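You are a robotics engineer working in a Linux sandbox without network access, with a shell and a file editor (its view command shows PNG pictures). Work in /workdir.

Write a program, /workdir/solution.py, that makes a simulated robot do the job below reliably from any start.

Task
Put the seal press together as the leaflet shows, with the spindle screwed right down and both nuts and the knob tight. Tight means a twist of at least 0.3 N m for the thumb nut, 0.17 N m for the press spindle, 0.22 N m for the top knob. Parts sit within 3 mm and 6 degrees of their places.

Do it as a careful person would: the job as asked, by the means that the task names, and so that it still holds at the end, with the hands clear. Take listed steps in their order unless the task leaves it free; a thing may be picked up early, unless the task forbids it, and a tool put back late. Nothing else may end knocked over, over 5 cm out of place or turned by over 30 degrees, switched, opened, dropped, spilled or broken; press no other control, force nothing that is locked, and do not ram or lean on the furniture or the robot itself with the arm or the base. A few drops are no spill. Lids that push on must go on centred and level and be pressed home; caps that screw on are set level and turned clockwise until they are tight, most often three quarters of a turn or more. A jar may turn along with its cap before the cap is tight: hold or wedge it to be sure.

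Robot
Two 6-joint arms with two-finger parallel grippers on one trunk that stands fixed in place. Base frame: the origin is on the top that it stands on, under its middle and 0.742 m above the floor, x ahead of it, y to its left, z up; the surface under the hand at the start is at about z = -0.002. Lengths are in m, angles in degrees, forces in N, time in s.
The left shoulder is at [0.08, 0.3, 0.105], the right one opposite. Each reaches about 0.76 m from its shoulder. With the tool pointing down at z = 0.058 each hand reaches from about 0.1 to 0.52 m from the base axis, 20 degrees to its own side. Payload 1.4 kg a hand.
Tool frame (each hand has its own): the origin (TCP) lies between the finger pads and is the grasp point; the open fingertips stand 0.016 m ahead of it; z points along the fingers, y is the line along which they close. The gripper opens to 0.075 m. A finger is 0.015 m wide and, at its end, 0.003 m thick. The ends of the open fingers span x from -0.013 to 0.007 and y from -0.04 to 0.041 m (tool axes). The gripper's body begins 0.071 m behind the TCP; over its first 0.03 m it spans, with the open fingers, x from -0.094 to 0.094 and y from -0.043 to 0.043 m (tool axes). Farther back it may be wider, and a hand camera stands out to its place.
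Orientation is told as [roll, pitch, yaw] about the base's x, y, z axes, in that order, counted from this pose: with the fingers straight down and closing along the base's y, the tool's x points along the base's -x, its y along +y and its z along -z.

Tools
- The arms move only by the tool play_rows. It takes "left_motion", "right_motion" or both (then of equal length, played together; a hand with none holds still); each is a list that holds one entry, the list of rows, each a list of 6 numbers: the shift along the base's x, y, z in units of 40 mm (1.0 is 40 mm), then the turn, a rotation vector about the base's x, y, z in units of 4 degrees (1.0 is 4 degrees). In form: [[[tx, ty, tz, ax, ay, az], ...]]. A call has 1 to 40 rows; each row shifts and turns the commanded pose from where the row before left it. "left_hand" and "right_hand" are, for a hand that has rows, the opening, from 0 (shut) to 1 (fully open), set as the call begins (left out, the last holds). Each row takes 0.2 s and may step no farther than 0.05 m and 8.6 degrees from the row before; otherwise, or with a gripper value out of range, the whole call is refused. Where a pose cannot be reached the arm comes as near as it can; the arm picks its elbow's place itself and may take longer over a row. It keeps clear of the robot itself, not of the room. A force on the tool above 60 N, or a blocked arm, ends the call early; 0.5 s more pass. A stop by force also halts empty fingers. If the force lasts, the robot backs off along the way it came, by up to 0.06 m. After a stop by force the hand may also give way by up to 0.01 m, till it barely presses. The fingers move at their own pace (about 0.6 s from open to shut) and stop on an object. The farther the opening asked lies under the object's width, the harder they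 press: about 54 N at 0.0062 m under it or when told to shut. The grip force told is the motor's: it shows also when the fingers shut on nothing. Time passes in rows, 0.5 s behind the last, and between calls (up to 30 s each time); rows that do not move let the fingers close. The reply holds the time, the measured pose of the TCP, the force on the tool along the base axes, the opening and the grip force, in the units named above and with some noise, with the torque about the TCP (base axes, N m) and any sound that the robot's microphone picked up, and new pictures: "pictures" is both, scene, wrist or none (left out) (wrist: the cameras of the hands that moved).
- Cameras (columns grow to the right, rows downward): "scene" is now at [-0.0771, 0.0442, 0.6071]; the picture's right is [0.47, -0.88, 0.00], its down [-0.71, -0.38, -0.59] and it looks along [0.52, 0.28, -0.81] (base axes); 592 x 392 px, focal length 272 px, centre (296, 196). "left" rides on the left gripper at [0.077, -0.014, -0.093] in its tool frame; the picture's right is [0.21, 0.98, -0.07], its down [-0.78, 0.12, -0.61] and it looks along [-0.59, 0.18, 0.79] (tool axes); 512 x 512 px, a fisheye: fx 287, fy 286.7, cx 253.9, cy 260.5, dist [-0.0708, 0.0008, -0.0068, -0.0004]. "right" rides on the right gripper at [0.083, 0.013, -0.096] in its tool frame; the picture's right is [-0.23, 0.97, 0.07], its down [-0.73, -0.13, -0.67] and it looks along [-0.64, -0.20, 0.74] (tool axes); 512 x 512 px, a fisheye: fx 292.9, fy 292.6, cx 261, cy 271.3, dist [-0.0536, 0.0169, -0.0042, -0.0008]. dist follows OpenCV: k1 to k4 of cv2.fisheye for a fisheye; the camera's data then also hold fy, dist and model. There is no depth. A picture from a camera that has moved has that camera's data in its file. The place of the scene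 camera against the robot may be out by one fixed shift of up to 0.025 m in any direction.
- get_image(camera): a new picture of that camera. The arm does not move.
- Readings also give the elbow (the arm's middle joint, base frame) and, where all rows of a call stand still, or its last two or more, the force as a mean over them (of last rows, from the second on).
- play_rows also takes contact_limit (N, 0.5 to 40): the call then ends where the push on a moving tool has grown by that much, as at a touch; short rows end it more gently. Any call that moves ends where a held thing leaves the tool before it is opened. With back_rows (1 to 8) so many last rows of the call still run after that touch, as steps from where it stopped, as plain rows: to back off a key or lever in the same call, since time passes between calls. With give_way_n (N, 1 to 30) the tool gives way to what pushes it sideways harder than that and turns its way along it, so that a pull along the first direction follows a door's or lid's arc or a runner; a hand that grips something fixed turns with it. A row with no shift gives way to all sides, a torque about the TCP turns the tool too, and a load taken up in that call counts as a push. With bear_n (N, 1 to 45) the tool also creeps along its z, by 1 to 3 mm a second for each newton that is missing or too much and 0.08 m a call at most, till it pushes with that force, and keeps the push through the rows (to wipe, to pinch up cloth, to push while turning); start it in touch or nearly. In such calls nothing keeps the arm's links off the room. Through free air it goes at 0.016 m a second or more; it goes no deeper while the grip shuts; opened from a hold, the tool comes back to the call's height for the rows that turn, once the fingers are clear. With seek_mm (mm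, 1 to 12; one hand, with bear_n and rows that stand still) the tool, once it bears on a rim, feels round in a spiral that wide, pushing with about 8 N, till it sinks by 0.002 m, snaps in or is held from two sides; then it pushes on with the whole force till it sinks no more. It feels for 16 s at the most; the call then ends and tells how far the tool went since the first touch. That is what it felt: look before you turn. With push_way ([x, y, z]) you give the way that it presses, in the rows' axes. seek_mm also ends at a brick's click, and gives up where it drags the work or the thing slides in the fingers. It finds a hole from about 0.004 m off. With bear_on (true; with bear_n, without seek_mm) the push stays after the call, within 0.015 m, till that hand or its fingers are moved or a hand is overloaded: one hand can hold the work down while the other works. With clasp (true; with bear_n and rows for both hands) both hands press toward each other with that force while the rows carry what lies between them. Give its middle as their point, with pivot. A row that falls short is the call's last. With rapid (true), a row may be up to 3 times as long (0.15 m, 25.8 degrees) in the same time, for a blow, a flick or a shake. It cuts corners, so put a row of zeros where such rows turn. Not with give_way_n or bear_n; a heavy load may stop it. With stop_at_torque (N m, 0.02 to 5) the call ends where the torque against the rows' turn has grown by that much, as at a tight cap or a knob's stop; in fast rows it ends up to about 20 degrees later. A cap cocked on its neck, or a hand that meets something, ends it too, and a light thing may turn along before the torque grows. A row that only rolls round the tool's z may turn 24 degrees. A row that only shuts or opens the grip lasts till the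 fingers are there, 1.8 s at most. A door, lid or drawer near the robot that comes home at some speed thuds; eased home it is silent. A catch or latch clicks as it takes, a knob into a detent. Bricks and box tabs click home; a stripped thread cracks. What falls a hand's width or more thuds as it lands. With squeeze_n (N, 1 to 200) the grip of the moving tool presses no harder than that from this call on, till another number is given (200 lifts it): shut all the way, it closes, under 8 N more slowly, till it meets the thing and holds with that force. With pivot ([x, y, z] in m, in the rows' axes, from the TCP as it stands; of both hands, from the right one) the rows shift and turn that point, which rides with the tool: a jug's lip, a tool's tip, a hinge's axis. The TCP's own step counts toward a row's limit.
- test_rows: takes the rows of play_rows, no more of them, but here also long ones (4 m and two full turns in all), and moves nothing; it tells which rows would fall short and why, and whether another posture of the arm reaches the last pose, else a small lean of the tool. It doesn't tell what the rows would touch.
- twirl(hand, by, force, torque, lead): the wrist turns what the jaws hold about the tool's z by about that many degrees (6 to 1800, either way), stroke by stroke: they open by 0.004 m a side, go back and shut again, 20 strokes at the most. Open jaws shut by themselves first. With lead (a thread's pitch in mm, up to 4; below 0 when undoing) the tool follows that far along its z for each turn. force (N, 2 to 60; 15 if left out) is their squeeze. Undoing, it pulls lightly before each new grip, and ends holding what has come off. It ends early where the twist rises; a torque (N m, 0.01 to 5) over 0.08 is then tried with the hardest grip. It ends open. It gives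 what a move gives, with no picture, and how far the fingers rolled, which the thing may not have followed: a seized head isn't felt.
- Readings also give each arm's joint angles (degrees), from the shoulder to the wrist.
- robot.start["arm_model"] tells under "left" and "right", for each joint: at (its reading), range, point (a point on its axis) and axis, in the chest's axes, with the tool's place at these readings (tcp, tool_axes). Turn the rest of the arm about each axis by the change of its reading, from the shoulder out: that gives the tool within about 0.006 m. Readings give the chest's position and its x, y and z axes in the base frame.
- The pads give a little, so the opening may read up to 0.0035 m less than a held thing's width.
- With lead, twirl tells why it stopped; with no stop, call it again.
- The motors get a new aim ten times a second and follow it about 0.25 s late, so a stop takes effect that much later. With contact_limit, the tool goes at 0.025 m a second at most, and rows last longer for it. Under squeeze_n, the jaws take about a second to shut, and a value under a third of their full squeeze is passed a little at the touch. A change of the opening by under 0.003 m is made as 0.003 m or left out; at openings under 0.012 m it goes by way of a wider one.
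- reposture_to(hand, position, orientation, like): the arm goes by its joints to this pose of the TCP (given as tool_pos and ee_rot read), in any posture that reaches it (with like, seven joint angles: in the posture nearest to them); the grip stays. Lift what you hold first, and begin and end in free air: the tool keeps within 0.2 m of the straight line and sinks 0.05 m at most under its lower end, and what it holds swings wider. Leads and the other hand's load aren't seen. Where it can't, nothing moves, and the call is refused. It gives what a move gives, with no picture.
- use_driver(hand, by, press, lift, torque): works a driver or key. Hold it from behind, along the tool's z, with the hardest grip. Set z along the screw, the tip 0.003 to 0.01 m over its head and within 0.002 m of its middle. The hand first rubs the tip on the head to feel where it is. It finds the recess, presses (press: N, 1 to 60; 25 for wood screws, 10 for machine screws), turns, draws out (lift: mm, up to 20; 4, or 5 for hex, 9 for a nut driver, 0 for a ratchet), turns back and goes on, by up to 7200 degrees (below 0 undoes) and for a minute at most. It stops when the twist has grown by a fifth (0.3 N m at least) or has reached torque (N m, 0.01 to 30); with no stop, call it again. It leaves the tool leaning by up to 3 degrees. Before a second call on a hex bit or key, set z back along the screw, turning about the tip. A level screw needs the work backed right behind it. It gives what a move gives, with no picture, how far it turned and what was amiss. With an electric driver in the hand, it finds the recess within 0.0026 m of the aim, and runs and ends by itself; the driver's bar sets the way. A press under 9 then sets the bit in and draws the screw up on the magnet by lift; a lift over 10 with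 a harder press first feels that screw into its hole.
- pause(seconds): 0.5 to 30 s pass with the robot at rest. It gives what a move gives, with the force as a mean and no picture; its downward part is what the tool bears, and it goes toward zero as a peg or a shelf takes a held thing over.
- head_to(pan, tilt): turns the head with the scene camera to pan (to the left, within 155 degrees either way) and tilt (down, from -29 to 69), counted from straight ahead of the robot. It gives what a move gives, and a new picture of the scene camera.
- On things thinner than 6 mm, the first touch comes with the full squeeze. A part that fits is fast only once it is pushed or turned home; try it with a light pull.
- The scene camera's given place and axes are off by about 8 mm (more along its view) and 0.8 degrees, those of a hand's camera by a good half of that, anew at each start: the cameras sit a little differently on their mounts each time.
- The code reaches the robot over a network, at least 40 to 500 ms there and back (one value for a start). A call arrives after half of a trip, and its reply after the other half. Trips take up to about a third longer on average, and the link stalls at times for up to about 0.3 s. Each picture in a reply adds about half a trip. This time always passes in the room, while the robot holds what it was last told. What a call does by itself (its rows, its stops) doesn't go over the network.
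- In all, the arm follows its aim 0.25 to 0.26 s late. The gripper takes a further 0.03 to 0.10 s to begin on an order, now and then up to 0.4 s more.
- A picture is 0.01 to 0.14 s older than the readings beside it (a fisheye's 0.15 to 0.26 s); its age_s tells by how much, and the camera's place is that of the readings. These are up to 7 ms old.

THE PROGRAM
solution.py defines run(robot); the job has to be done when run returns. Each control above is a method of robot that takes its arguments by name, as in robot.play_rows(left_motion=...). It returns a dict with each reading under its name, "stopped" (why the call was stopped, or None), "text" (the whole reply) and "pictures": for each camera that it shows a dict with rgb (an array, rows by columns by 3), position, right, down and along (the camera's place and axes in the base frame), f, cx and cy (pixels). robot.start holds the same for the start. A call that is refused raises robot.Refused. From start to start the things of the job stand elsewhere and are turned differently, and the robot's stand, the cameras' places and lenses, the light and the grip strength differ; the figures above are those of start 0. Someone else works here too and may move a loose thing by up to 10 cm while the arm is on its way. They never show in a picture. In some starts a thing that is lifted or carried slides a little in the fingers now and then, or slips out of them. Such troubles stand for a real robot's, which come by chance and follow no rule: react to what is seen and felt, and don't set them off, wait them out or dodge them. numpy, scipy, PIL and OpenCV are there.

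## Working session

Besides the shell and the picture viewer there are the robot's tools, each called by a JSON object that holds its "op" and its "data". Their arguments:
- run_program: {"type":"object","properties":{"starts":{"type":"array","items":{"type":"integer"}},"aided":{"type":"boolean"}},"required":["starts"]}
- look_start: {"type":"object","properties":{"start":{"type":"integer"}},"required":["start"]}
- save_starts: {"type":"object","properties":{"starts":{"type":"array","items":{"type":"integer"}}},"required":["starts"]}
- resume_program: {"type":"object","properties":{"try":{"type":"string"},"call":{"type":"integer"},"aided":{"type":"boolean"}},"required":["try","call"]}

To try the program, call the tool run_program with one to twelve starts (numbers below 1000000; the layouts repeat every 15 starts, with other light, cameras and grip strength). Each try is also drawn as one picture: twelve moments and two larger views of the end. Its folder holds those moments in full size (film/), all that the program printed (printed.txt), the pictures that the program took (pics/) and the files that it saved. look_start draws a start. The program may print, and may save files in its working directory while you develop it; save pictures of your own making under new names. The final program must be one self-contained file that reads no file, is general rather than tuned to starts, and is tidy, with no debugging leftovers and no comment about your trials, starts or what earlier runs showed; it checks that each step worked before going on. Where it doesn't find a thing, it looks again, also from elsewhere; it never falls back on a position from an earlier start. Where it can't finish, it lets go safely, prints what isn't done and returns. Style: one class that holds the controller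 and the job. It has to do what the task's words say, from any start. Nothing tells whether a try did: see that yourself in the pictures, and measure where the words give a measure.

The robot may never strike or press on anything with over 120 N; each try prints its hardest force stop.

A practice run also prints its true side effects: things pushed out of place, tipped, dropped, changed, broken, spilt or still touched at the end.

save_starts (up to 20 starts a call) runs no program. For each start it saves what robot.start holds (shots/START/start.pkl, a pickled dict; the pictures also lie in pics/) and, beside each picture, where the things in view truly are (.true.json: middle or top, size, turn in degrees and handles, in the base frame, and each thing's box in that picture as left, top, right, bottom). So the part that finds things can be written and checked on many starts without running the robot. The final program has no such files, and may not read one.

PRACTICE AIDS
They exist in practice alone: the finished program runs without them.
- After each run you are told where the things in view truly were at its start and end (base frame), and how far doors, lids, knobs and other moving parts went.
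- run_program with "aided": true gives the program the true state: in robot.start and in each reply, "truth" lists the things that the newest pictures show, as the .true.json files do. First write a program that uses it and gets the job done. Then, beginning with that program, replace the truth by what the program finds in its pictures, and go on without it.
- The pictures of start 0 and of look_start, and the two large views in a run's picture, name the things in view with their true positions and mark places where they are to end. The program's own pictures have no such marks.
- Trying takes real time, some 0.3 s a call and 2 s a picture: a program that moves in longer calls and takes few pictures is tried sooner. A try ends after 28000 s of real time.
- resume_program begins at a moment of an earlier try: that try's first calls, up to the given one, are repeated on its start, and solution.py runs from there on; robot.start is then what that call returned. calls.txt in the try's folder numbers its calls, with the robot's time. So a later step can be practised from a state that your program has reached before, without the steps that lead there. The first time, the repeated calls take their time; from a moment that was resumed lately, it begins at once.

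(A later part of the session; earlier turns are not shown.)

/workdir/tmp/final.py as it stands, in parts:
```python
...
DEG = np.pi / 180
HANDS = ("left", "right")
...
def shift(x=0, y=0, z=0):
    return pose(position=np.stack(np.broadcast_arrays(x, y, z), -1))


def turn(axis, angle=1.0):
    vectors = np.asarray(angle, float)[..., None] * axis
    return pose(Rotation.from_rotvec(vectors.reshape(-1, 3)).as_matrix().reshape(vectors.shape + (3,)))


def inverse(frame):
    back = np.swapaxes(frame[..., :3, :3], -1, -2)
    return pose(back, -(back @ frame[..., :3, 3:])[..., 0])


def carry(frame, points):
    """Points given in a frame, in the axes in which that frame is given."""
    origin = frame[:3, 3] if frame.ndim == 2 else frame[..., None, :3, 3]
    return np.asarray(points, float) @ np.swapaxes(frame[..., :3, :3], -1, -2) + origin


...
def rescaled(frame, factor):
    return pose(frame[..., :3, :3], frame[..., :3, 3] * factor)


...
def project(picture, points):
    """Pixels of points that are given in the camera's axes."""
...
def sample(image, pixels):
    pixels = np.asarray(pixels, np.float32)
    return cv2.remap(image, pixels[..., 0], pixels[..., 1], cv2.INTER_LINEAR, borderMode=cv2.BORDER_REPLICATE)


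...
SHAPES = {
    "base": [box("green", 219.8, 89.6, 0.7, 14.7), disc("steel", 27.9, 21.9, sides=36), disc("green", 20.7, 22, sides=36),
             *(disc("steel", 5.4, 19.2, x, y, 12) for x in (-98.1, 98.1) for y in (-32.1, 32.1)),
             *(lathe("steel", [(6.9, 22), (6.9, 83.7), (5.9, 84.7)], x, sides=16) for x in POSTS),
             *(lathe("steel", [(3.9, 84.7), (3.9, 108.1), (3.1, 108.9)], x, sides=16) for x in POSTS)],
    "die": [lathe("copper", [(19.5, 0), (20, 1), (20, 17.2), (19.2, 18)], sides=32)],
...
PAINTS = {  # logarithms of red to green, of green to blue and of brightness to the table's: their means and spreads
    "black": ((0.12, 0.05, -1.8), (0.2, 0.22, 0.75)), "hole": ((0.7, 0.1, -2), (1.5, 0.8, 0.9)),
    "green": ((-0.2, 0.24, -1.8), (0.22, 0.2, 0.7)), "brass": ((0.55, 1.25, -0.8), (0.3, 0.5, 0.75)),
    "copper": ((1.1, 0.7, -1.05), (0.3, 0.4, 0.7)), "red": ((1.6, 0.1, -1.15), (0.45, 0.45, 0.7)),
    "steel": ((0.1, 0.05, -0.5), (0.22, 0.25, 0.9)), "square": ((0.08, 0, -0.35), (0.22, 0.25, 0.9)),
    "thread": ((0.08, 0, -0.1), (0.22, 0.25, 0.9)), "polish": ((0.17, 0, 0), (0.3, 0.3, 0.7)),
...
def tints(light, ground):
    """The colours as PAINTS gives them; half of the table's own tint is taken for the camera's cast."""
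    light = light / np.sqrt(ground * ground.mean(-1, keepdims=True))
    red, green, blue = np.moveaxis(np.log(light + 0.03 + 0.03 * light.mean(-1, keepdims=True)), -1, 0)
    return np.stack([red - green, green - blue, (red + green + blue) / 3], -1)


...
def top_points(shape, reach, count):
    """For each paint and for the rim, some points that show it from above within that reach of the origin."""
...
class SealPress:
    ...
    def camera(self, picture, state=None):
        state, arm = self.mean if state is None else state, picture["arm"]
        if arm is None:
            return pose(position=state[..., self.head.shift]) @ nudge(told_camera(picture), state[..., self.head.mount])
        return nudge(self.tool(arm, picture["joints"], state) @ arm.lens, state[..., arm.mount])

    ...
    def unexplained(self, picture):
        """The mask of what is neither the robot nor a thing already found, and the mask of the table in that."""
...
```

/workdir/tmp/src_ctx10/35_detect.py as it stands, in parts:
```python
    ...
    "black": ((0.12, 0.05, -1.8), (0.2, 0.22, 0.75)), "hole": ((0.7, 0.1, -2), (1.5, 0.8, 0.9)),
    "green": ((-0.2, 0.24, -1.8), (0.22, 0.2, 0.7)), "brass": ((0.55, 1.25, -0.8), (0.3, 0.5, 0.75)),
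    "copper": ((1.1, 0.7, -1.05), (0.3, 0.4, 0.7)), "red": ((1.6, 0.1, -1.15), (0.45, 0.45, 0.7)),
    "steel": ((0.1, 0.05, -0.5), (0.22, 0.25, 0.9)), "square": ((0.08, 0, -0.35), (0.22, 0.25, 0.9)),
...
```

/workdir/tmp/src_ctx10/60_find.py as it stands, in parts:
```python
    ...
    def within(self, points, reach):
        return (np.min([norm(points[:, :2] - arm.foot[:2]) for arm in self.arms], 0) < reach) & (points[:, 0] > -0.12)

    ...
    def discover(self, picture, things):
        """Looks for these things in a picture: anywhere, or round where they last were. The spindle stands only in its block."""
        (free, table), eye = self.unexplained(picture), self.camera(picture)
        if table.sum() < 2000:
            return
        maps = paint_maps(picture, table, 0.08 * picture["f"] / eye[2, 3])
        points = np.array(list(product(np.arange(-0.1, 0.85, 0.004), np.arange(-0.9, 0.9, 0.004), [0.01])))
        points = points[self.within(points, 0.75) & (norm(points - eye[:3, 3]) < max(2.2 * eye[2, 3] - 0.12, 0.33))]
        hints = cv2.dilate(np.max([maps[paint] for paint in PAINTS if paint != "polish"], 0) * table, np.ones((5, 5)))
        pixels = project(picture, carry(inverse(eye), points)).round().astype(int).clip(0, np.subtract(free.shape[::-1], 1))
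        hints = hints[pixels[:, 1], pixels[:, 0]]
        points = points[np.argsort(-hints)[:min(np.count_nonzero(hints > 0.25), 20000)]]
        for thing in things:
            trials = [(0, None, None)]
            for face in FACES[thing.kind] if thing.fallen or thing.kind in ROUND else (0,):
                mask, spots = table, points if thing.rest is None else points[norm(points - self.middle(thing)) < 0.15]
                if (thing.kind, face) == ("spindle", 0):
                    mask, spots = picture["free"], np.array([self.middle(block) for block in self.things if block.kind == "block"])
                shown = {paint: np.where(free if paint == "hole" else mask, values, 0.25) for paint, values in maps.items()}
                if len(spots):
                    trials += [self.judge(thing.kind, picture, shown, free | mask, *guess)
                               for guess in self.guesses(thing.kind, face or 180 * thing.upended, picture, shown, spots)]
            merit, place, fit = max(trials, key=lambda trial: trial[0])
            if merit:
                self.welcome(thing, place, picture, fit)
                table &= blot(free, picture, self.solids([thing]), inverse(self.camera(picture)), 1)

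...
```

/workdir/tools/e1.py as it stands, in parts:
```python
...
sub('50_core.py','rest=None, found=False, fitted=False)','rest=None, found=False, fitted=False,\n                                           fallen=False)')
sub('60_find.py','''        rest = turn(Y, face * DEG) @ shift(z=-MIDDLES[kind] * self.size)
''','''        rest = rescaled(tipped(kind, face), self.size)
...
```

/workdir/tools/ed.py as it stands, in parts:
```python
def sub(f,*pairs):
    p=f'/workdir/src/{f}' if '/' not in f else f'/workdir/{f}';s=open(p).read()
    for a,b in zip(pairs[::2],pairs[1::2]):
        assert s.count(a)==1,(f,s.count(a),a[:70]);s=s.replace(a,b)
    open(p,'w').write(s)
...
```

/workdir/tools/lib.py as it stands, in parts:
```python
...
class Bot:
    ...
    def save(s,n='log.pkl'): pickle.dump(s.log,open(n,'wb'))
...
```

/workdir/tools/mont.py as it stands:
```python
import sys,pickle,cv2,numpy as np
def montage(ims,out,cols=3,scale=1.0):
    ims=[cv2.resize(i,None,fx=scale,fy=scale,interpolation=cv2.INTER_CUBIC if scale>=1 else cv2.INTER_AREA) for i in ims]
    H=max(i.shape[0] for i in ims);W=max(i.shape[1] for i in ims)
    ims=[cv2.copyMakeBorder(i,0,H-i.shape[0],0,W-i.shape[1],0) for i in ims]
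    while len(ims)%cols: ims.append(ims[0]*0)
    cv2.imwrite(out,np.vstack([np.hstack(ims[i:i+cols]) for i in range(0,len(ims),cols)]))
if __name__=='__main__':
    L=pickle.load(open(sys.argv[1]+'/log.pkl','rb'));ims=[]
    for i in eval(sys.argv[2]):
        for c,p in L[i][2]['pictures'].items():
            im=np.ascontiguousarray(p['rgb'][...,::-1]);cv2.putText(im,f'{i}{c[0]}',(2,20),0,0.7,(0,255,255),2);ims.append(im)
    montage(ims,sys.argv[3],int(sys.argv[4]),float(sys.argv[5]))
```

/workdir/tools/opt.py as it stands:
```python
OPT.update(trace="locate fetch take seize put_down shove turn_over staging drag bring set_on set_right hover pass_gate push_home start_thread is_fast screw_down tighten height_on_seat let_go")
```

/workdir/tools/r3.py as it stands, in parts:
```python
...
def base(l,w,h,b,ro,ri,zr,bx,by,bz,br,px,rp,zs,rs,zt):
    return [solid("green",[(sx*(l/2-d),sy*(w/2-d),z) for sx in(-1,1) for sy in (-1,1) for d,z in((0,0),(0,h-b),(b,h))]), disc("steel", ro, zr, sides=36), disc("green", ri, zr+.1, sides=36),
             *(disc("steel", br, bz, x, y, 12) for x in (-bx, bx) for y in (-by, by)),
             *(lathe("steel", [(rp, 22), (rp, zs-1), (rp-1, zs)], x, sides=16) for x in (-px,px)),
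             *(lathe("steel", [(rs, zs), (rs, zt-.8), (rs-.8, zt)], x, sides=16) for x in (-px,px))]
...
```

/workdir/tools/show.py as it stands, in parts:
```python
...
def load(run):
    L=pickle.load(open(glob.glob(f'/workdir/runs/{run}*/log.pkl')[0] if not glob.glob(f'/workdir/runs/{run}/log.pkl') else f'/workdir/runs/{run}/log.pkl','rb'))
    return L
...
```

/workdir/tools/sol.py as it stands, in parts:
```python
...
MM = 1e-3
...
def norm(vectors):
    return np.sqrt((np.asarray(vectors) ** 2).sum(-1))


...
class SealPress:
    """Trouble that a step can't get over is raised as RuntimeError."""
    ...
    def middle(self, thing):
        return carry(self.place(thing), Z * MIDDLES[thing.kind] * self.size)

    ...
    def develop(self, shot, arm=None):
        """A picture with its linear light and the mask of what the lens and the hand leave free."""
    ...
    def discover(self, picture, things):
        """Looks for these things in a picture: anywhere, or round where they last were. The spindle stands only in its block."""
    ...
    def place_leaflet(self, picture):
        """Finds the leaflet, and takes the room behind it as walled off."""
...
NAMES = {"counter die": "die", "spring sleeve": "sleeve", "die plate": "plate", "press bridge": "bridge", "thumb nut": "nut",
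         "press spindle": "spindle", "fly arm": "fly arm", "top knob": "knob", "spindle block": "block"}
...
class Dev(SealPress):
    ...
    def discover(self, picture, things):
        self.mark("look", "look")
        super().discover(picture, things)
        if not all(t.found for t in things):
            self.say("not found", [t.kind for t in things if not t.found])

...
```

{"op": "save_starts", "data": {"starts": [1000,1001,1002,1003,1004,1005,1006,1007,1008,1010,1011,1012,1013,1014,1015,1016,1017,1018,1019,1020]}}

```text
shots/1000: start.pkl, pics/000_scene.true.json, pics/000_right.true.json, pics/000_left.true.json
shots/1001: start.pkl, pics/000_scene.true.json, pics/000_right.true.json, pics/000_left.true.json
shots/1002: start.pkl, pics/000_scene.true.json, pics/000_right.true.json, pics/000_left.true.json
shots/1003: start.pkl, pics/000_scene.true.json, pics/000_right.true.json, pics/000_left.true.json
shots/1004: start.pkl, pics/000_scene.true.json, pics/000_right.true.json, pics/000_left.true.json
shots/1005: start.pkl, pics/000_scene.true.json, pics/000_right.true.json, pics/000_left.true.json
shots/1006: start.pkl, pics/000_scene.true.json, pics/000_right.true.json, pics/000_left.true.json
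shots/1007: start.pkl, pics/000_scene.true.json, pics/000_right.true.json, pics/000_left.true.json
shots/1008: start.pkl, pics/000_scene.true.json, pics/000_right.true.json, pics/000_left.true.json
shots/1010: start.pkl, pics/000_scene.true.json, pics/000_right.true.json, pics/000_left.true.json
shots/1011: start.pkl, pics/000_scene.true.json, pics/000_right.true.json, pics/000_left.true.json
shots/1012: start.pkl, pics/000_scene.true.json, pics/000_right.true.json, pics/000_left.true.json
shots/1013: start.pkl, pics/000_scene.true.json, pics/000_right.true.json, pics/000_left.true.json
shots/1014: start.pkl, pics/000_scene.true.json, pics/000_right.true.json, pics/000_left.true.json
shots/1015: start.pkl, pics/000_scene.true.json, pics/000_right.true.json, pics/000_left.true.json
shots/1016: start.pkl, pics/000_scene.true.json, pics/000_right.true.json, pics/000_left.true.json
shots/1017: start.pkl, pics/000_scene.true.json, pics/000_right.true.json, pics/000_left.true.json
shots/1018: start.pkl, pics/000_scene.true.json, pics/000_right.true.json, pics/000_left.true.json
shots/1019: start.pkl, pics/000_scene.true.json, pics/000_right.true.json, pics/000_left.true.json
shots/1020: start.pkl, pics/000_scene.true.json, pics/000_right.true.json, pics/000_left.true.json
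```

```bash
cd /workdir && cat tools/rp.py; ls shots/0 shots/0/pics; cat shots/0/pics/*scene.true.json | head -c 900
```

```text
# replay helper: state before a discover + picture
from sol import *
import sol
from show import load,rgb
from mont import montage
_L={}
def at(run,n,cls=Dev):
    if run not in _L:_L.clear();_L[run]=load(run)
    L=_L[run]
    j=cls.__new__(cls);j.__dict__.update(pickle.load(open(glob.glob(f'/workdir/runs/{run}/look_{n:04d}_*.pkl')[0],'rb'))[1])
    [(t.__dict__.setdefault("fallen", not t.found and t.rest is not None),t.__dict__.setdefault("upended",False)) for t in j.kit]
    j.reply=dict(L[n][2]);j.reply['fits']=[]
    c=list(j.reply['pictures'])[0];rgb(j.reply['pictures'][c])
    p=j.develop(j.reply['pictures'][c],None if c=='scene' else j.arms[HANDS.index(c)])
    return j,p
def looks(run):return sorted(int(f.split('_')[-2]) for f in glob.glob(f'/workdir/runs/{run}/look_*.pkl'))
shots/0:
pics
start.pkl

shots/0/pics:
000_left.json
000_left.png
000_left.true.json
000_right.json
000_right.png
000_right.true.json
000_scene.json
000_scene.png
000_scene.true.json
{"time_s": 0.0, "things": [{"name": "counter die", "centre": [0.233, 0.085, 0.006], "size": [0.037, 0.037, 0.017], "yaw": -48.0, "tilt": 0, "foot_top_z": [-0.002, 0.014], "box": [332, 232, 348, 249]}, {"name": "spring sleeve", "centre": [0.654, 0.193, 0.014], "size": [0.023, 0.023, 0.031], "yaw": -17.0, "tilt": 0, "foot_top_z": [-0.002, 0.029], "box": [354, 117, 363, 129]}, {"name": "spring sleeve", "centre": [0.098, -0.004, 0.014], "size": [0.023, 0.023, 0.031], "yaw": 104.0, "tilt": 0, "foot_top_z": [-0.002, 0.029], "box": [349, 303, 364, 320]}, {"name": "die plate", "centre": [0.244, 0.224, 0.014], "size": [0.144, 0.039, 0.031], "yaw": 58.0, "tilt": 0, "foot_top_z": [-0.002, 0.029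], "box": [270, 187, 312, 238]}, {"name": "press bridge", "centre": [0.612, 0.515, 0.008], "size": [0.144, 0.033, 0.02], "yaw": 173.0, "tilt": 0, "foot_top_z": [-0.002, 0.018], "box": [253, 91, 277, 118]}, {"
```

{"op": "save_starts", "data": {"starts": [1021,1022,1023,1025,1026,1027,1028,1029,1030,1031,1032,1033,1034,1035,1036,1037,1038,1040,1041,1042]}}

```text
shots/1021: start.pkl, pics/000_scene.true.json, pics/000_right.true.json, pics/000_left.true.json
shots/1022: start.pkl, pics/000_scene.true.json, pics/000_right.true.json, pics/000_left.true.json
shots/1023: start.pkl, pics/000_scene.true.json, pics/000_right.true.json, pics/000_left.true.json
shots/1025: start.pkl, pics/000_scene.true.json, pics/000_right.true.json, pics/000_left.true.json
shots/1026: start.pkl, pics/000_scene.true.json, pics/000_right.true.json, pics/000_left.true.json
shots/1027: start.pkl, pics/000_scene.true.json, pics/000_right.true.json, pics/000_left.true.json
shots/1028: start.pkl, pics/000_scene.true.json, pics/000_right.true.json, pics/000_left.true.json
shots/1029: start.pkl, pics/000_scene.true.json, pics/000_right.true.json, pics/000_left.true.json
shots/1030: start.pkl, pics/000_scene.true.json, pics/000_right.true.json, pics/000_left.true.json
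shots/1031: start.pkl, pics/000_scene.true.json, pics/000_right.true.json, pics/000_left.true.json
shots/1032: start.pkl, pics/000_scene.true.json, pics/000_right.true.json, pics/000_left.true.json
shots/1033: start.pkl, pics/000_scene.true.json, pics/000_right.true.json, pics/000_left.true.json
shots/1034: start.pkl, pics/000_scene.true.json, pics/000_right.true.json, pics/000_left.true.json
shots/1035: start.pkl, pics/000_scene.true.json, pics/000_right.true.json, pics/000_left.true.json
shots/1036: start.pkl, pics/000_scene.true.json, pics/000_right.true.json, pics/000_left.true.json
shots/1037: start.pkl, pics/000_scene.true.json, pics/000_right.true.json, pics/000_left.true.json
shots/1038: start.pkl, pics/000_scene.true.json, pics/000_right.true.json, pics/000_left.true.json
shots/1040: start.pkl, pics/000_scene.true.json, pics/000_right.true.json, pics/000_left.true.json
shots/1041: start.pkl, pics/000_scene.true.json, pics/000_right.true.json, pics/000_left.true.json
shots/1042: start.pkl, pics/000_scene.true.json, pics/000_right.true.json, pics/000_left.true.json
```

{"op": "save_starts", "data": {"starts": [1043,1044,1045,1046,1047,1048,1049,1050,1051,1052,1053,1055,1056,1057,1058,1059,1060,1061,1062,1063]}}

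```text
shots/1043: start.pkl, pics/000_scene.true.json, pics/000_right.true.json, pics/000_left.true.json
shots/1044: start.pkl, pics/000_scene.true.json, pics/000_right.true.json, pics/000_left.true.json
shots/1045: start.pkl, pics/000_scene.true.json, pics/000_right.true.json, pics/000_left.true.json
shots/1046: start.pkl, pics/000_scene.true.json, pics/000_right.true.json, pics/000_left.true.json
shots/1047: start.pkl, pics/000_scene.true.json, pics/000_right.true.json, pics/000_left.true.json
shots/1048: start.pkl, pics/000_scene.true.json, pics/000_right.true.json, pics/000_left.true.json
shots/1049: start.pkl, pics/000_scene.true.json, pics/000_right.true.json, pics/000_left.true.json
shots/1050: start.pkl, pics/000_scene.true.json, pics/000_right.true.json, pics/000_left.true.json
shots/1051: start.pkl, pics/000_scene.true.json, pics/000_right.true.json, pics/000_left.true.json
shots/1052: start.pkl, pics/000_scene.true.json, pics/000_right.true.json, pics/000_left.true.json
shots/1053: start.pkl, pics/000_scene.true.json, pics/000_right.true.json, pics/000_left.true.json
shots/1055: start.pkl, pics/000_scene.true.json, pics/000_right.true.json, pics/000_left.true.json
shots/1056: start.pkl, pics/000_scene.true.json, pics/000_right.true.json, pics/000_left.true.json
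shots/1057: start.pkl, pics/000_scene.true.json, pics/000_right.true.json, pics/000_left.true.json
shots/1058: start.pkl, pics/000_scene.true.json, pics/000_right.true.json, pics/000_left.true.json
shots/1059: start.pkl, pics/000_scene.true.json, pics/000_right.true.json, pics/000_left.true.json
shots/1060: start.pkl, pics/000_scene.true.json, pics/000_right.true.json, pics/000_left.true.json
shots/1061: start.pkl, pics/000_scene.true.json, pics/000_right.true.json, pics/000_left.true.json
shots/1062: start.pkl, pics/000_scene.true.json, pics/000_right.true.json, pics/000_left.true.json
shots/1063: start.pkl, pics/000_scene.true.json, pics/000_right.true.json, pics/000_left.true.json
```

{"op": "save_starts", "data": {"starts": [1064,1065,1066,1067,1068,1070,1071,1072,1073,1074,1075,1076,1077,1078,1079,1080,1081,1082,1083,1085]}}

```text
shots/1064: start.pkl, pics/000_scene.true.json, pics/000_right.true.json, pics/000_left.true.json
shots/1065: start.pkl, pics/000_scene.true.json, pics/000_right.true.json, pics/000_left.true.json
shots/1066: start.pkl, pics/000_scene.true.json, pics/000_right.true.json, pics/000_left.true.json
shots/1067: start.pkl, pics/000_scene.true.json, pics/000_right.true.json, pics/000_left.true.json
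shots/1068: start.pkl, pics/000_scene.true.json, pics/000_right.true.json, pics/000_left.true.json
shots/1070: start.pkl, pics/000_scene.true.json, pics/000_right.true.json, pics/000_left.true.json
shots/1071: start.pkl, pics/000_scene.true.json, pics/000_right.true.json, pics/000_left.true.json
shots/1072: start.pkl, pics/000_scene.true.json, pics/000_right.true.json, pics/000_left.true.json
shots/1073: start.pkl, pics/000_scene.true.json, pics/000_right.true.json, pics/000_left.true.json
shots/1074: start.pkl, pics/000_scene.true.json, pics/000_right.true.json, pics/000_left.true.json
shots/1075: start.pkl, pics/000_scene.true.json, pics/000_right.true.json, pics/000_left.true.json
shots/1076: start.pkl, pics/000_scene.true.json, pics/000_right.true.json, pics/000_left.true.json
shots/1077: start.pkl, pics/000_scene.true.json, pics/000_right.true.json, pics/000_left.true.json
shots/1078: start.pkl, pics/000_scene.true.json, pics/000_right.true.json, pics/000_left.true.json
shots/1079: start.pkl, pics/000_scene.true.json, pics/000_right.true.json, pics/000_left.true.json
shots/1080: start.pkl, pics/000_scene.true.json, pics/000_right.true.json, pics/000_left.true.json
shots/1081: start.pkl, pics/000_scene.true.json, pics/000_right.true.json, pics/000_left.true.json
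shots/1082: start.pkl, pics/000_scene.true.json, pics/000_right.true.json, pics/000_left.true.json
shots/1083: start.pkl, pics/000_scene.true.json, pics/000_right.true.json, pics/000_left.true.json
shots/1085: start.pkl, pics/000_scene.true.json, pics/000_right.true.json, pics/000_left.true.json
```

{"op": "save_starts", "data": {"starts": [1086,1087,1088,1089,1090,1091,1092,1093,1094,1095,1096,1097,1098,1100,1101,1102,1103,1104,1105,66]}}

```text
shots/1086: start.pkl, pics/000_scene.true.json, pics/000_right.true.json, pics/000_left.true.json
shots/1087: start.pkl, pics/000_scene.true.json, pics/000_right.true.json, pics/000_left.true.json
shots/1088: start.pkl, pics/000_scene.true.json, pics/000_right.true.json, pics/000_left.true.json
shots/1089: start.pkl, pics/000_scene.true.json, pics/000_right.true.json, pics/000_left.true.json
shots/1090: start.pkl, pics/000_scene.true.json, pics/000_right.true.json, pics/000_left.true.json
shots/1091: start.pkl, pics/000_scene.true.json, pics/000_right.true.json, pics/000_left.true.json
shots/1092: start.pkl, pics/000_scene.true.json, pics/000_right.true.json, pics/000_left.true.json
shots/1093: start.pkl, pics/000_scene.true.json, pics/000_right.true.json, pics/000_left.true.json
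shots/1094: start.pkl, pics/000_scene.true.json, pics/000_right.true.json, pics/000_left.true.json
shots/1095: start.pkl, pics/000_scene.true.json, pics/000_right.true.json, pics/000_left.true.json
shots/1096: start.pkl, pics/000_scene.true.json, pics/000_right.true.json, pics/000_left.true.json
shots/1097: start.pkl, pics/000_scene.true.json, pics/000_right.true.json, pics/000_left.true.json
shots/1098: start.pkl, pics/000_scene.true.json, pics/000_right.true.json, pics/000_left.true.json
shots/1100: start.pkl, pics/000_scene.true.json, pics/000_right.true.json, pics/000_left.true.json
shots/1101: start.pkl, pics/000_scene.true.json, pics/000_right.true.json, pics/000_left.true.json
shots/1102: start.pkl, pics/000_scene.true.json, pics/000_right.true.json, pics/000_left.true.json
shots/1103: start.pkl, pics/000_scene.true.json, pics/000_right.true.json, pics/000_left.true.json
shots/1104: start.pkl, pics/000_scene.true.json, pics/000_right.true.json, pics/000_left.true.json
shots/1105: start.pkl, pics/000_scene.true.json, pics/000_right.true.json, pics/000_left.true.json
shots/66: start.pkl, pics/000_scene.true.json, pics/000_right.true.json, pics/000_left.true.json
```

```bash
cd /workdir/tools && cat > st.py <<'E'
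# detection on saved starts: st.py part nparts
from sol import *
import re
cv2.setNumThreads(1)
BASE={}
for f in sorted(glob.glob('/workdir/runs/02[78]_*/dev.txt')+glob.glob('/workdir/runs/01[89]_*/dev.txt')):
    m=re.findall(r'k [\d.]+ table .*? base \[(.*?)\] ([-\d.]+)',open(f).read())
    if m:BASE[int(f.split('start')[1].split('/')[0])%15]=(np.array(m[-1][0].split(),float)*MM,float(m[-1][1]))
class T(SealPress):
    def judge(self,kind,picture,*a):
        m,place,fit=SealPress.judge(self,kind,picture,*a)
        if fit is not None and hasattr(fit,'colours'):self.c.append(dict(kind=kind,m=m,place=place,score=fit.score,col=fit.colours,shown=fit.shown,len=fit.length.sum(),frame=fit.frame))
        return m,place,fit
def job(s,cls=T):
    st=pickle.load(open(f'/workdir/shots/{s}/start.pkl','rb'))
    j=cls(Record(start=st));j.c=[]
    return j,j.develop(st['pictures']['scene']),json.load(open(f'/workdir/shots/{s}/pics/000_scene.true.json'))['things']
STARTS=sorted(map(int,os.listdir('/workdir/shots')))
if __name__=='__main__':
    R=[]
    for s in STARTS[int(sys.argv[1])::int(sys.argv[2])]:
        j,p,truth=job(s)
        j.discover(p,[j.base])
        b=BASE[s%15][0];ok=j.base.found and norm((j.middle(j.base)-b)[:2])<.05
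        out=dict(s=s,base=('ok' if ok else 'WRONG' if j.base.found else 'none'),bc=j.c[:],things=[],truth=truth)
        if ok:
            j.place_leaflet(p);j.discover(p,j.kit[1:])
            for t in j.kit[1:]:
                if t.found:
                    e=min([norm((j.middle(t)-x['centre']-(j.middle(j.base)-b))[:2]) for x in truth if NAMES.get(x['name'])==t.kind]+[1])
                    out['things'].append((t.kind,'ok' if e<.04 else 'WRONG'))
                else:out['things'].append((t.kind,'none'))
        out['c']=j.c
        R.append(out)
    pickle.dump(R,open(f'/workdir/tmp/st{sys.argv[1]}.pkl','wb'))
E
cat > sa.py <<'E'
from st import *
import collections
R=sorted([r for f in glob.glob('/workdir/tmp/st?.pkl') for r in pickle.load(open(f,'rb'))],key=lambda r:r['s'])
print(collections.Counter(r['base'] for r in R))
for r in R:
    if r['base']!='ok':print(r['s'],r['s']%15,r['base'],[(round(norm((c['place'][:3,3]-BASE[r['s']%15][0])[:2]),2),round(c['score'],2),round(c['col'].min(),2),round(c['shown'],2)) for c in r['bc']])
print(sorted(collections.Counter(t for r in R for t in r['things']).items()))
print([(r['s'],t[0]) for r in R for t in r['things'] if t[1]=='WRONG'])
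E
export OMP_NUM_THREADS=1 OPENBLAS_NUM_THREADS=1; time (python3 st.py 0 2 & python3 st.py 1 2; wait); python3 sa.py | sed 's/np.float[0-9]*//g' | cut -c1-900
```

```text
Counter({'ok': 129, 'none': 1})
1006 1 none [((0.31), (0.61), (0.41), (1.0)), ((0.63), (0.47), (0.5), (0.94)), ((0.36), (0.49), (0.37), (1.0)), ((0.34), (0.5), (0.45), (1.0))]
[(('block', 'WRONG'), 6), (('block', 'none'), 25), (('block', 'ok'), 98), (('bridge', 'none'), 36), (('bridge', 'ok'), 93), (('die', 'WRONG'), 16), (('die', 'none'), 39), (('die', 'ok'), 74), (('fly arm', 'none'), 28), (('fly arm', 'ok'), 101), (('knob', 'WRONG'), 4), (('knob', 'none'), 18), (('knob', 'ok'), 107), (('nut', 'WRONG'), 22), (('nut', 'none'), 54), (('nut', 'ok'), 182), (('plate', 'WRONG'), 6), (('plate', 'none'), 45), (('plate', 'ok'), 78), (('sleeve', 'WRONG'), 1), (('sleeve', 'none'), 59), (('sleeve', 'ok'), 198), (('spindle', 'WRONG'), 49), (('spindle', 'none'), 5), (('spindle', 'ok'), 75)]
[(2, 'die'), (3, 'nut'), (5, 'block'), (5, 'spindle'), (6, 'spindle'), (8, 'spindle'), (9, 'nut'), (11, 'die'), (12, 'spindle'), (13, 'spindle'), (15, 'spindle'), (17, 'nut'), (18, 'spindle'), (21, 'spindle'), (23, 'die'), (24, 'nut'), (26, 'die'), (27, 'spindle'), (28, 'spindle'), (29, 'knob'), (29, 'spindle'), (66, 'plate'), (66, 'spindle'), (1001, 'die'), (1002, 'block'), (1002, 'spindle'), (1003, 'spindle'), (1004, 'spindle'), (1011, 'die'), (1011, 'knob'), (1011, 'spindle'), (1014, 'nut'), (1016, 'die'), (1017, 'spindle'), (1018, 'spindle'), (1025, 'block'), (1025, 'spindle'), (1026, 'block'), (1026, 'spindle'), (1027, 'die'), (1029, 'nut'), (1030, 'spindle'), (1032, 'spindle'), (1033, 'nut'), (1033, 'spindle'), (1034, 'spindle'), (1036, 'nut'), (1037, 'nut'), (1037, 'spindle'), (1038, 'nut'), (1038, 'spindle'), (1040, 'spindle'),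 (1041, 'die'), (1041, 'spindle'), (1042, 'die'), (10
real	6m55.515s
user	12m53.537s
sys	0m13.869s
```

```bash
cd /workdir/tools && cat > sb.py <<'E'
from st import *
R=sorted([r for f in glob.glob('/workdir/tmp/st?.pkl') for r in pickle.load(open(f,'rb'))],key=lambda r:r['s'])
rows=[]
for r in R:
    j,p,truth=job(r['s'])
    free,table=j.unexplained(p);eye=j.camera(p);span=0.08*p['f']/eye[2,3]
    filled=np.where(table[...,None],p['rgb'],np.median(p['rgb'][table>0],0).astype(np.uint8))
    ground=(cv2.medianBlur(filled,2*min(int(span),120)+1)/np.float32(160))**2.2+1e-3
    tint=tints(p['light'],ground)
    c=[c for c in r['bc'] if c['m']>0]
    if c:frame=max(c,key=lambda c:c['m'])['frame']
    else:
        b,y=BASE[r['s']%15];frame=inverse(eye)@shift(*b)@turn(Z,y*DEG)
    P=top_points(SHAPES['base'],.2,200)['green']
    px=project(p,carry(frame,P))[None]
    g=np.log(np.median(sample(ground,px)[0],0));l=np.log(np.median(sample(p['light'],px)[0],0)+1e-3)
    rows.append([r['s'],*np.median(sample(tint,px)[0],0),g[0]-g[1],g[1]-g[2],g.mean(),l[0]-l[1],l[1]-l[2]])
A=np.array(rows);np.save('/workdir/tmp/green.npy',A)
print(A[:,1:].mean(0),A[:,1:].std(0));print(A[:,1:].min(0),A[:,1:].max(0))
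d=norm((A[:,1:4]-PAINTS['green'][0])/PAINTS['green'][1])
for i in np.argsort(-d)[:10]:print(A[i],d[i].round(2))
print(A[(A[:,0]==66)|(A[:,0]==1006)])
E
python3 sb.py; python3 -c "
import cv2
a=cv2.imread('/workdir/shots/1006/pics/000_scene.png'); cv2.imwrite('/workdir/tmp/a.png', cv2.resize(a,None,fx=1.5,fy=1.5,interpolation=cv2.INTER_CUBIC))"
```

```text
[-0.27  0.25 -1.82  0.39  0.62 -1.11 -0.21  0.62] [0.11 0.13 0.23 0.17 0.22 0.34 0.18 0.19]
[-0.58 -0.06 -2.47 -0.11  0.1  -1.77 -0.66  0.15] [-0.04  0.57 -1.3   0.98  1.18 -0.2   0.26  1.08]
[1018.     -0.44    0.52   -2.19    0.28    0.59   -1.21   -0.51    1.02] 1.86
[66.   -0.57  0.36 -1.73  0.25  0.4  -0.65 -0.66  0.64] 1.81
[13.   -0.58  0.17 -1.85  0.24  0.82 -1.7  -0.65  0.6 ] 1.75
[14.   -0.25  0.57 -1.8   0.4   0.37 -1.58 -0.19  0.92] 1.69
[1101.     -0.26   -0.06   -2.17    0.46    0.92   -0.67   -0.18    0.38] 1.6
[1063.     -0.51    0.37   -1.57    0.29    0.44   -0.97   -0.48    0.67] 1.59
[1105.     -0.19   -0.05   -1.5     0.28    0.47   -1.07   -0.14    0.15] 1.53
[1055.     -0.34    0.5    -1.67    0.46    0.57   -0.98   -0.33    0.88] 1.48
[1048.     -0.41    0.46   -1.89    0.49    0.52   -0.5    -0.3     0.89] 1.47
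[1026.     -0.21   -0.03   -1.42    0.34    0.79   -0.2    -0.12    0.4 ] 1.46
[[  66.     -0.57    0.36   -1.73    0.25    0.4    -0.65   -0.66    0.64]
 [1006.     -0.33    0.49   -1.62    0.49    0.59   -1.2    -0.27    0.92]]
```

View /workdir/tmp/a.png

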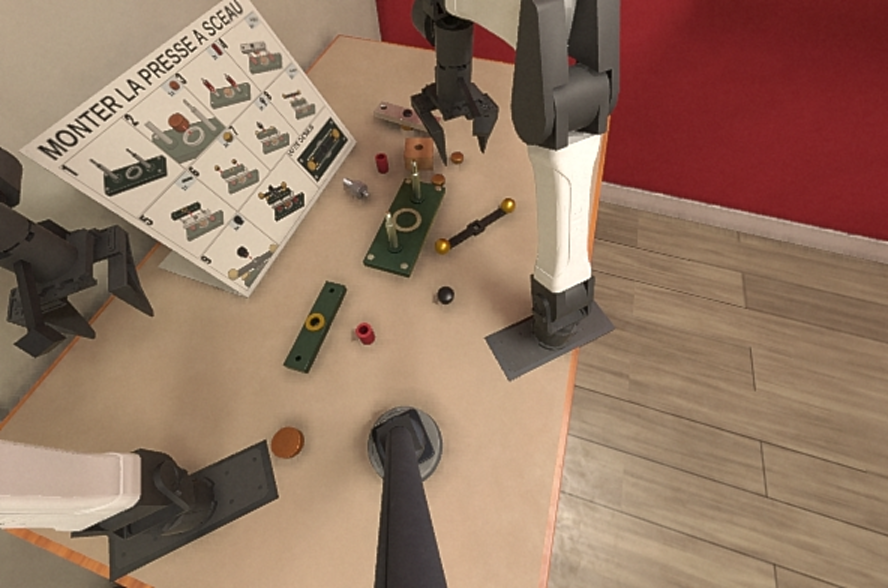

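```bash
cd /workdir/tools && cat > sc.py <<'E'
from st import *
import collections
D=collections.defaultdict(list)
PR={}
for s in STARTS:
    st=pickle.load(open(f'/workdir/shots/{s}/start.pkl','rb'));j=T(Record(start=st))
    for cam in ('scene','left','right'):
        p=j.develop(st['pictures'][cam],None if cam=='scene' else j.arms[HANDS.index(cam)])
        truth=json.load(open(f'/workdir/shots/{s}/pics/000_{cam}.true.json'))['things']
        free,table=j.unexplained(p);eye=j.camera(p);span=0.08*p['f']/eye[2,3]
        filled=np.where(table[...,None],p['rgb'],np.median(p['rgb'][table>0],0).astype(np.uint8))
        ground=(cv2.medianBlur(filled,2*min(int(span),120)+1)/np.float32(160))**2.2+1e-3
        tint=tints(p['light'],ground)
        for t in truth:
            kind=NAMES.get(t['name'])
            if not kind or t['tilt']>5 or kind=='spindle':continue
            top=max(q.corners[:,2].max() for q in SHAPES[kind]);k=t['size'][2]/top if kind in('sleeve','block') else t['size'][0]/np.ptp(np.vstack([q.corners for q in SHAPES[kind]])[:,0])
            frame=rescaled(inverse(eye)@shift(*t['centre'])@turn(Z,t['yaw']*DEG)@shift(z=-top*k/2),1/k)
            if cam!='scene' and norm(frame[:3,3])>.33:continue
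            px=project(p,carry(frame,np.vstack([q.corners for q in SHAPES[kind]])))
            b=np.array(t['box'],float);off=(b[:2]+b[2:]-1)/2-(px.min(0)+px.max(0))/2
            if (sample(p['free'],(px+off)[None])[0]==0).any():continue
            if kind not in PR:PR[kind]=top_points(SHAPES[kind],.2,200)
            for paint,P in PR[kind].items():
                if paint=='rim' or cam=='scene' and (kind,paint) in (('plate','black'),('bridge','brass')) or paint=='hole':continue
                q=(project(p,carry(frame,P))+off)[None]
                D[paint,kind,cam=='scene'].append([s,*np.median(sample(tint,q)[0],0)])
pickle.dump(dict(D),open('/workdir/tmp/tints.pkl','wb'))
for key in sorted(D):
    A=np.array(D[key])[:,1:];d=norm((A-PAINTS[key[0]][0])/PAINTS[key[0]][1])
    print(key,len(A),'med',np.median(A,0),'sd',A.std(0),'model',PAINTS[key[0]],'d50/90/98',np.percentile(d,[50,90,98]))
E
python3 sc.py
```

```text
Traceback (most recent call last):
  File "/workdir/tools/sc.py", line 21, in <module>
    b=np.array(t['box'],float);off=(b[:2]+b[2:]-1)/2-(px.min(0)+px.max(0))/2
               ~^^^^^^^
KeyError: 'box'
```

```bash
cd /workdir/tools && sed -i "s/if not kind or t\['tilt'\]>5/if not kind or 'box' not in t or t['tilt']>5/" sc.py && python3 sc.py
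```

```text
(np.str_('black'), 'fly arm', False) 38 med [ 0.05 -0.   -2.02] sd [0.08 0.1  0.43] model ((0.12, 0.05, -1.8), (0.2, 0.22, 0.75)) d50/90/98 [0.83 1.19 2.1 ]
(np.str_('black'), 'fly arm', True) 82 med [ 0.12  0.12 -2.19] sd [0.08 0.1  0.21] model ((0.12, 0.05, -1.8), (0.2, 0.22, 0.75)) d50/90/98 [0.8  1.17 1.35]
(np.str_('black'), 'knob', False) 47 med [ 0.05  0.03 -2.34] sd [0.06 0.08 0.16] model ((0.12, 0.05, -1.8), (0.2, 0.22, 0.75)) d50/90/98 [0.89 1.12 1.18]
(np.str_('black'), 'knob', True) 101 med [ 0.12  0.13 -1.96] sd [0.07 0.09 0.33] model ((0.12, 0.05, -1.8), (0.2, 0.22, 0.75)) d50/90/98 [0.69 1.08 1.5 ]
(np.str_('black'), 'plate', False) 25 med [ 0.05 -0.02 -0.82] sd [0.09 0.12 0.64] model ((0.12, 0.05, -1.8), (0.2, 0.22, 0.75)) d50/90/98 [1.69 2.57 2.89]
(np.str_('brass'), 'bridge', False) 19 med [-0.02  0.53 -0.78] sd [0.12 0.26 1.14] model ((0.55, 1.25, -0.8), (0.3, 0.5, 0.75)) d50/90/98 [2.76 3.38 3.6 ]
(np.str_('brass'), 'fly arm', False) 38 med [ 0.46  1.09 -0.94] sd [0.14 0.3  0.26] model ((0.55, 1.25, -0.8), (0.3, 0.5, 0.75)) d50/90/98 [0.82 1.14 1.3 ]
(np.str_('brass'), 'fly arm', True) 82 med [ 0.43  0.95 -0.7 ] sd [0.1  0.24 0.23] model ((0.55, 1.25, -0.8), (0.3, 0.5, 0.75)) d50/90/98 [0.88 1.39 1.62]
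(np.str_('brass'), 'nut', False) 116 med [ 0.48  1.41 -0.82] sd [0.27 0.43 0.57] model ((0.55, 1.25, -0.8), (0.3, 0.5, 0.75)) d50/90/98 [1.22 2.36 2.74]
(np.str_('brass'), 'nut', True) 183 med [ 0.53  1.31 -0.81] sd [0.19 0.28 0.37] model ((0.55, 1.25, -0.8), (0.3, 0.5, 0.75)) d50/90/98 [0.92 1.5  1.72]
(np.str_('copper'), 'die', False) 32 med [ 1.34  0.91 -1.51] sd [0.23 0.32 0.23] model ((1.1, 0.7, -1.05), (0.3, 0.4, 0.7)) d50/90/98 [1.49 2.25 2.64]
(np.str_('copper'), 'die', True) 75 med [ 1.03  0.78 -1.04] sd [0.14 0.32 0.3 ] model ((1.1, 0.7, -1.05), (0.3, 0.4, 0.7)) d50/90/98 [0.95 1.47 1.81]
(np.str_('green'), 'bridge', False) 19 med [-0.25  0.1  -1.2 ] sd [0.14 0.16 0.62] model ((-0.2, 0.24, -1.8), (0.22, 0.2, 0.7)) d50/90/98 [1.73 2.43 2.61]
(np.str_('green'), 'bridge', True) 84 med [-0.33  0.24 -1.77] sd [0.08 0.11 0.25] model ((-0.2, 0.24, -1.8), (0.22, 0.2, 0.7)) d50/90/98 [0.89 1.27 1.66]
(np.str_('polish'), 'plate', False) 25 med [0.08 0.04 0.32] sd [0.09 0.12 0.25] model ((0.17, 0, 0), (0.3, 0.3, 0.7)) d50/90/98 [0.81 1.22 1.48]
(np.str_('polish'), 'plate', True) 83 med [0.06 0.02 0.22] sd [0.09 0.11 0.25] model ((0.17, 0, 0), (0.3, 0.3, 0.7)) d50/90/98 [0.68 1.12 1.39]
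(np.str_('red'), 'sleeve', False) 33 med [ 1.79  0.26 -1.26] sd [0.37 0.37 0.39] model ((1.6, 0.1, -1.15), (0.45, 0.45, 0.7)) d50/90/98 [1.21 2.12 2.45]
(np.str_('red'), 'sleeve', True) 211 med [ 1.47  0.19 -1.08] sd [0.29 0.26 0.2 ] model ((1.6, 0.1, -1.15), (0.45, 0.45, 0.7)) d50/90/98 [0.88 1.42 1.73]
(np.str_('wood'), 'block', False) 34 med [ 0.57  0.91 -0.52] sd [0.12 0.25 0.31] model ((0.5, 0.85, -0.6), (0.22, 0.45, 0.7)) d50/90/98 [0.78 1.44 1.53]
(np.str_('wood'), 'block', True) 65 med [ 0.52  0.77 -0.38] sd [0.11 0.23 0.25] model ((0.5, 0.85, -0.6), (0.22, 0.45, 0.7)) d50/90/98 [0.75 1.16 1.48]
```

```bash
cd /workdir/tools && python3 - <<'E'
from ed import *
sub('35_detect.py', '"green": ((-0.2, 0.24, -1.8), (0.22, 0.2, 0.7))', '"green": ((-0.3, 0.24, -1.7), (0.25, 0.24, 0.7))')
sub('35_detect.py', '"copper": ((1.1, 0.7, -1.05), (0.3, 0.4, 0.7))', '"copper": ((1.17, 0.75, -1.15), (0.32, 0.42, 0.7))')
sub('60_find.py', "points = points[self.within(points, 0.75) & (norm(points - eye[:3, 3]) < max(2.2 * eye[2, 3] - 0.12, 0.33))]",
 """near = norm(points - eye[:3, 3]) < max(2.2 * eye[2, 3] - 0.12, 0.33)
        points = points[near & self.within(points, 0.75 if self.base.found else 0.47)]""")
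E
cd .. && ./build.sh; grep -n "TROUBLE\|MARK" runs/028_start75/dev.txt | sed -n 8,16p | cut -c1-220; cat tools/show.py | head -40
```

```text
566:[440 821s] === MARK spindle cpu 58 wall 892
645:[610 1115s] === MARK flyarm cpu 65 wall 1212
701:[632 1160s] !!! TROUBLE the left arm stopped in row 29 (left hand): the held thing left the tool; the commanded pose is now the measured one @ step>bring>travel>glide
702:[638 1166s] === MARK recovered cpu 70 wall 1258
864:[686 1328s] !!! TROUBLE the fly arm is not to be found @ step>fetch>locate
865:[686 1328s] === MARK recovered cpu 135 wall 1428
1026:[734 1491s] !!! TROUBLE the fly arm is not to be found @ step>fetch>locate
1027:[734 1491s] === MARK recovered cpu 197 wall 1589
1186:[782 1655s] !!! TROUBLE the fly arm is not to be found @ step>fetch>locate
# show.py run "[ids]" [zoom=1] [crop x,y,w,h or -] [cols] [overlay=1]
import sys,pickle,cv2,numpy as np,glob
from mont import montage
def load(run):
    L=pickle.load(open(glob.glob(f'/workdir/runs/{run}*/log.pkl')[0] if not glob.glob(f'/workdir/runs/{run}/log.pkl') else f'/workdir/runs/{run}/log.pkl','rb'))
    return L
def rgb(p):
    if 'rgb' not in p:p['rgb']=cv2.imdecode(p['png'],1) if 'png' in p else cv2.imread(p['file'])[...,::-1].copy()
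    return p['rgb']
def draw(r,c,z=1,box=None,overlay=True):
    p=r['pictures'][c];im=np.ascontiguousarray(rgb(p)[...,::-1]);x,y,w,h=box or (0,0,im.shape[1],im.shape[0])
    im=cv2.resize(im[y:y+h,x:x+w],None,fx=z,fy=z,interpolation=cv2.INTER_CUBIC);im=(255*(im/255.)**0.75).astype(np.uint8)
    for f in r.get('fits',[]) if overlay else []:
        if f['camera']!=c:continue
        for uv,s in zip(f['pixels'],f['support']):
            u,v=((uv-[x,y]+.5)*z-.5).round().astype(int);cv2.circle(im,(int(u),int(v)),int(z>1.5),(0,255,0) if s>.5 and f['ok'] else (0,255,255) if s>.5 else (255,0,255),-1)
    return im
if __name__=='__main__':
    a=sys.argv+[None]*6;L=load(a[1]);ims=[]
    for i in eval(a[2]):
        for c in L[i][2]['pictures']:
            im=draw(L[i][2],c,float(a[3] or 1),eval(a[4]) if a[4] and a[4]!='-' else None,a[6]!='0');cv2.putText(im,f'{i}{c[0]}',(2,20),0,0.7,(0,255,255),2);ims.append(im)
    montage(ims,'/workdir/tmp/a.png',int(a[5] or 3))
```

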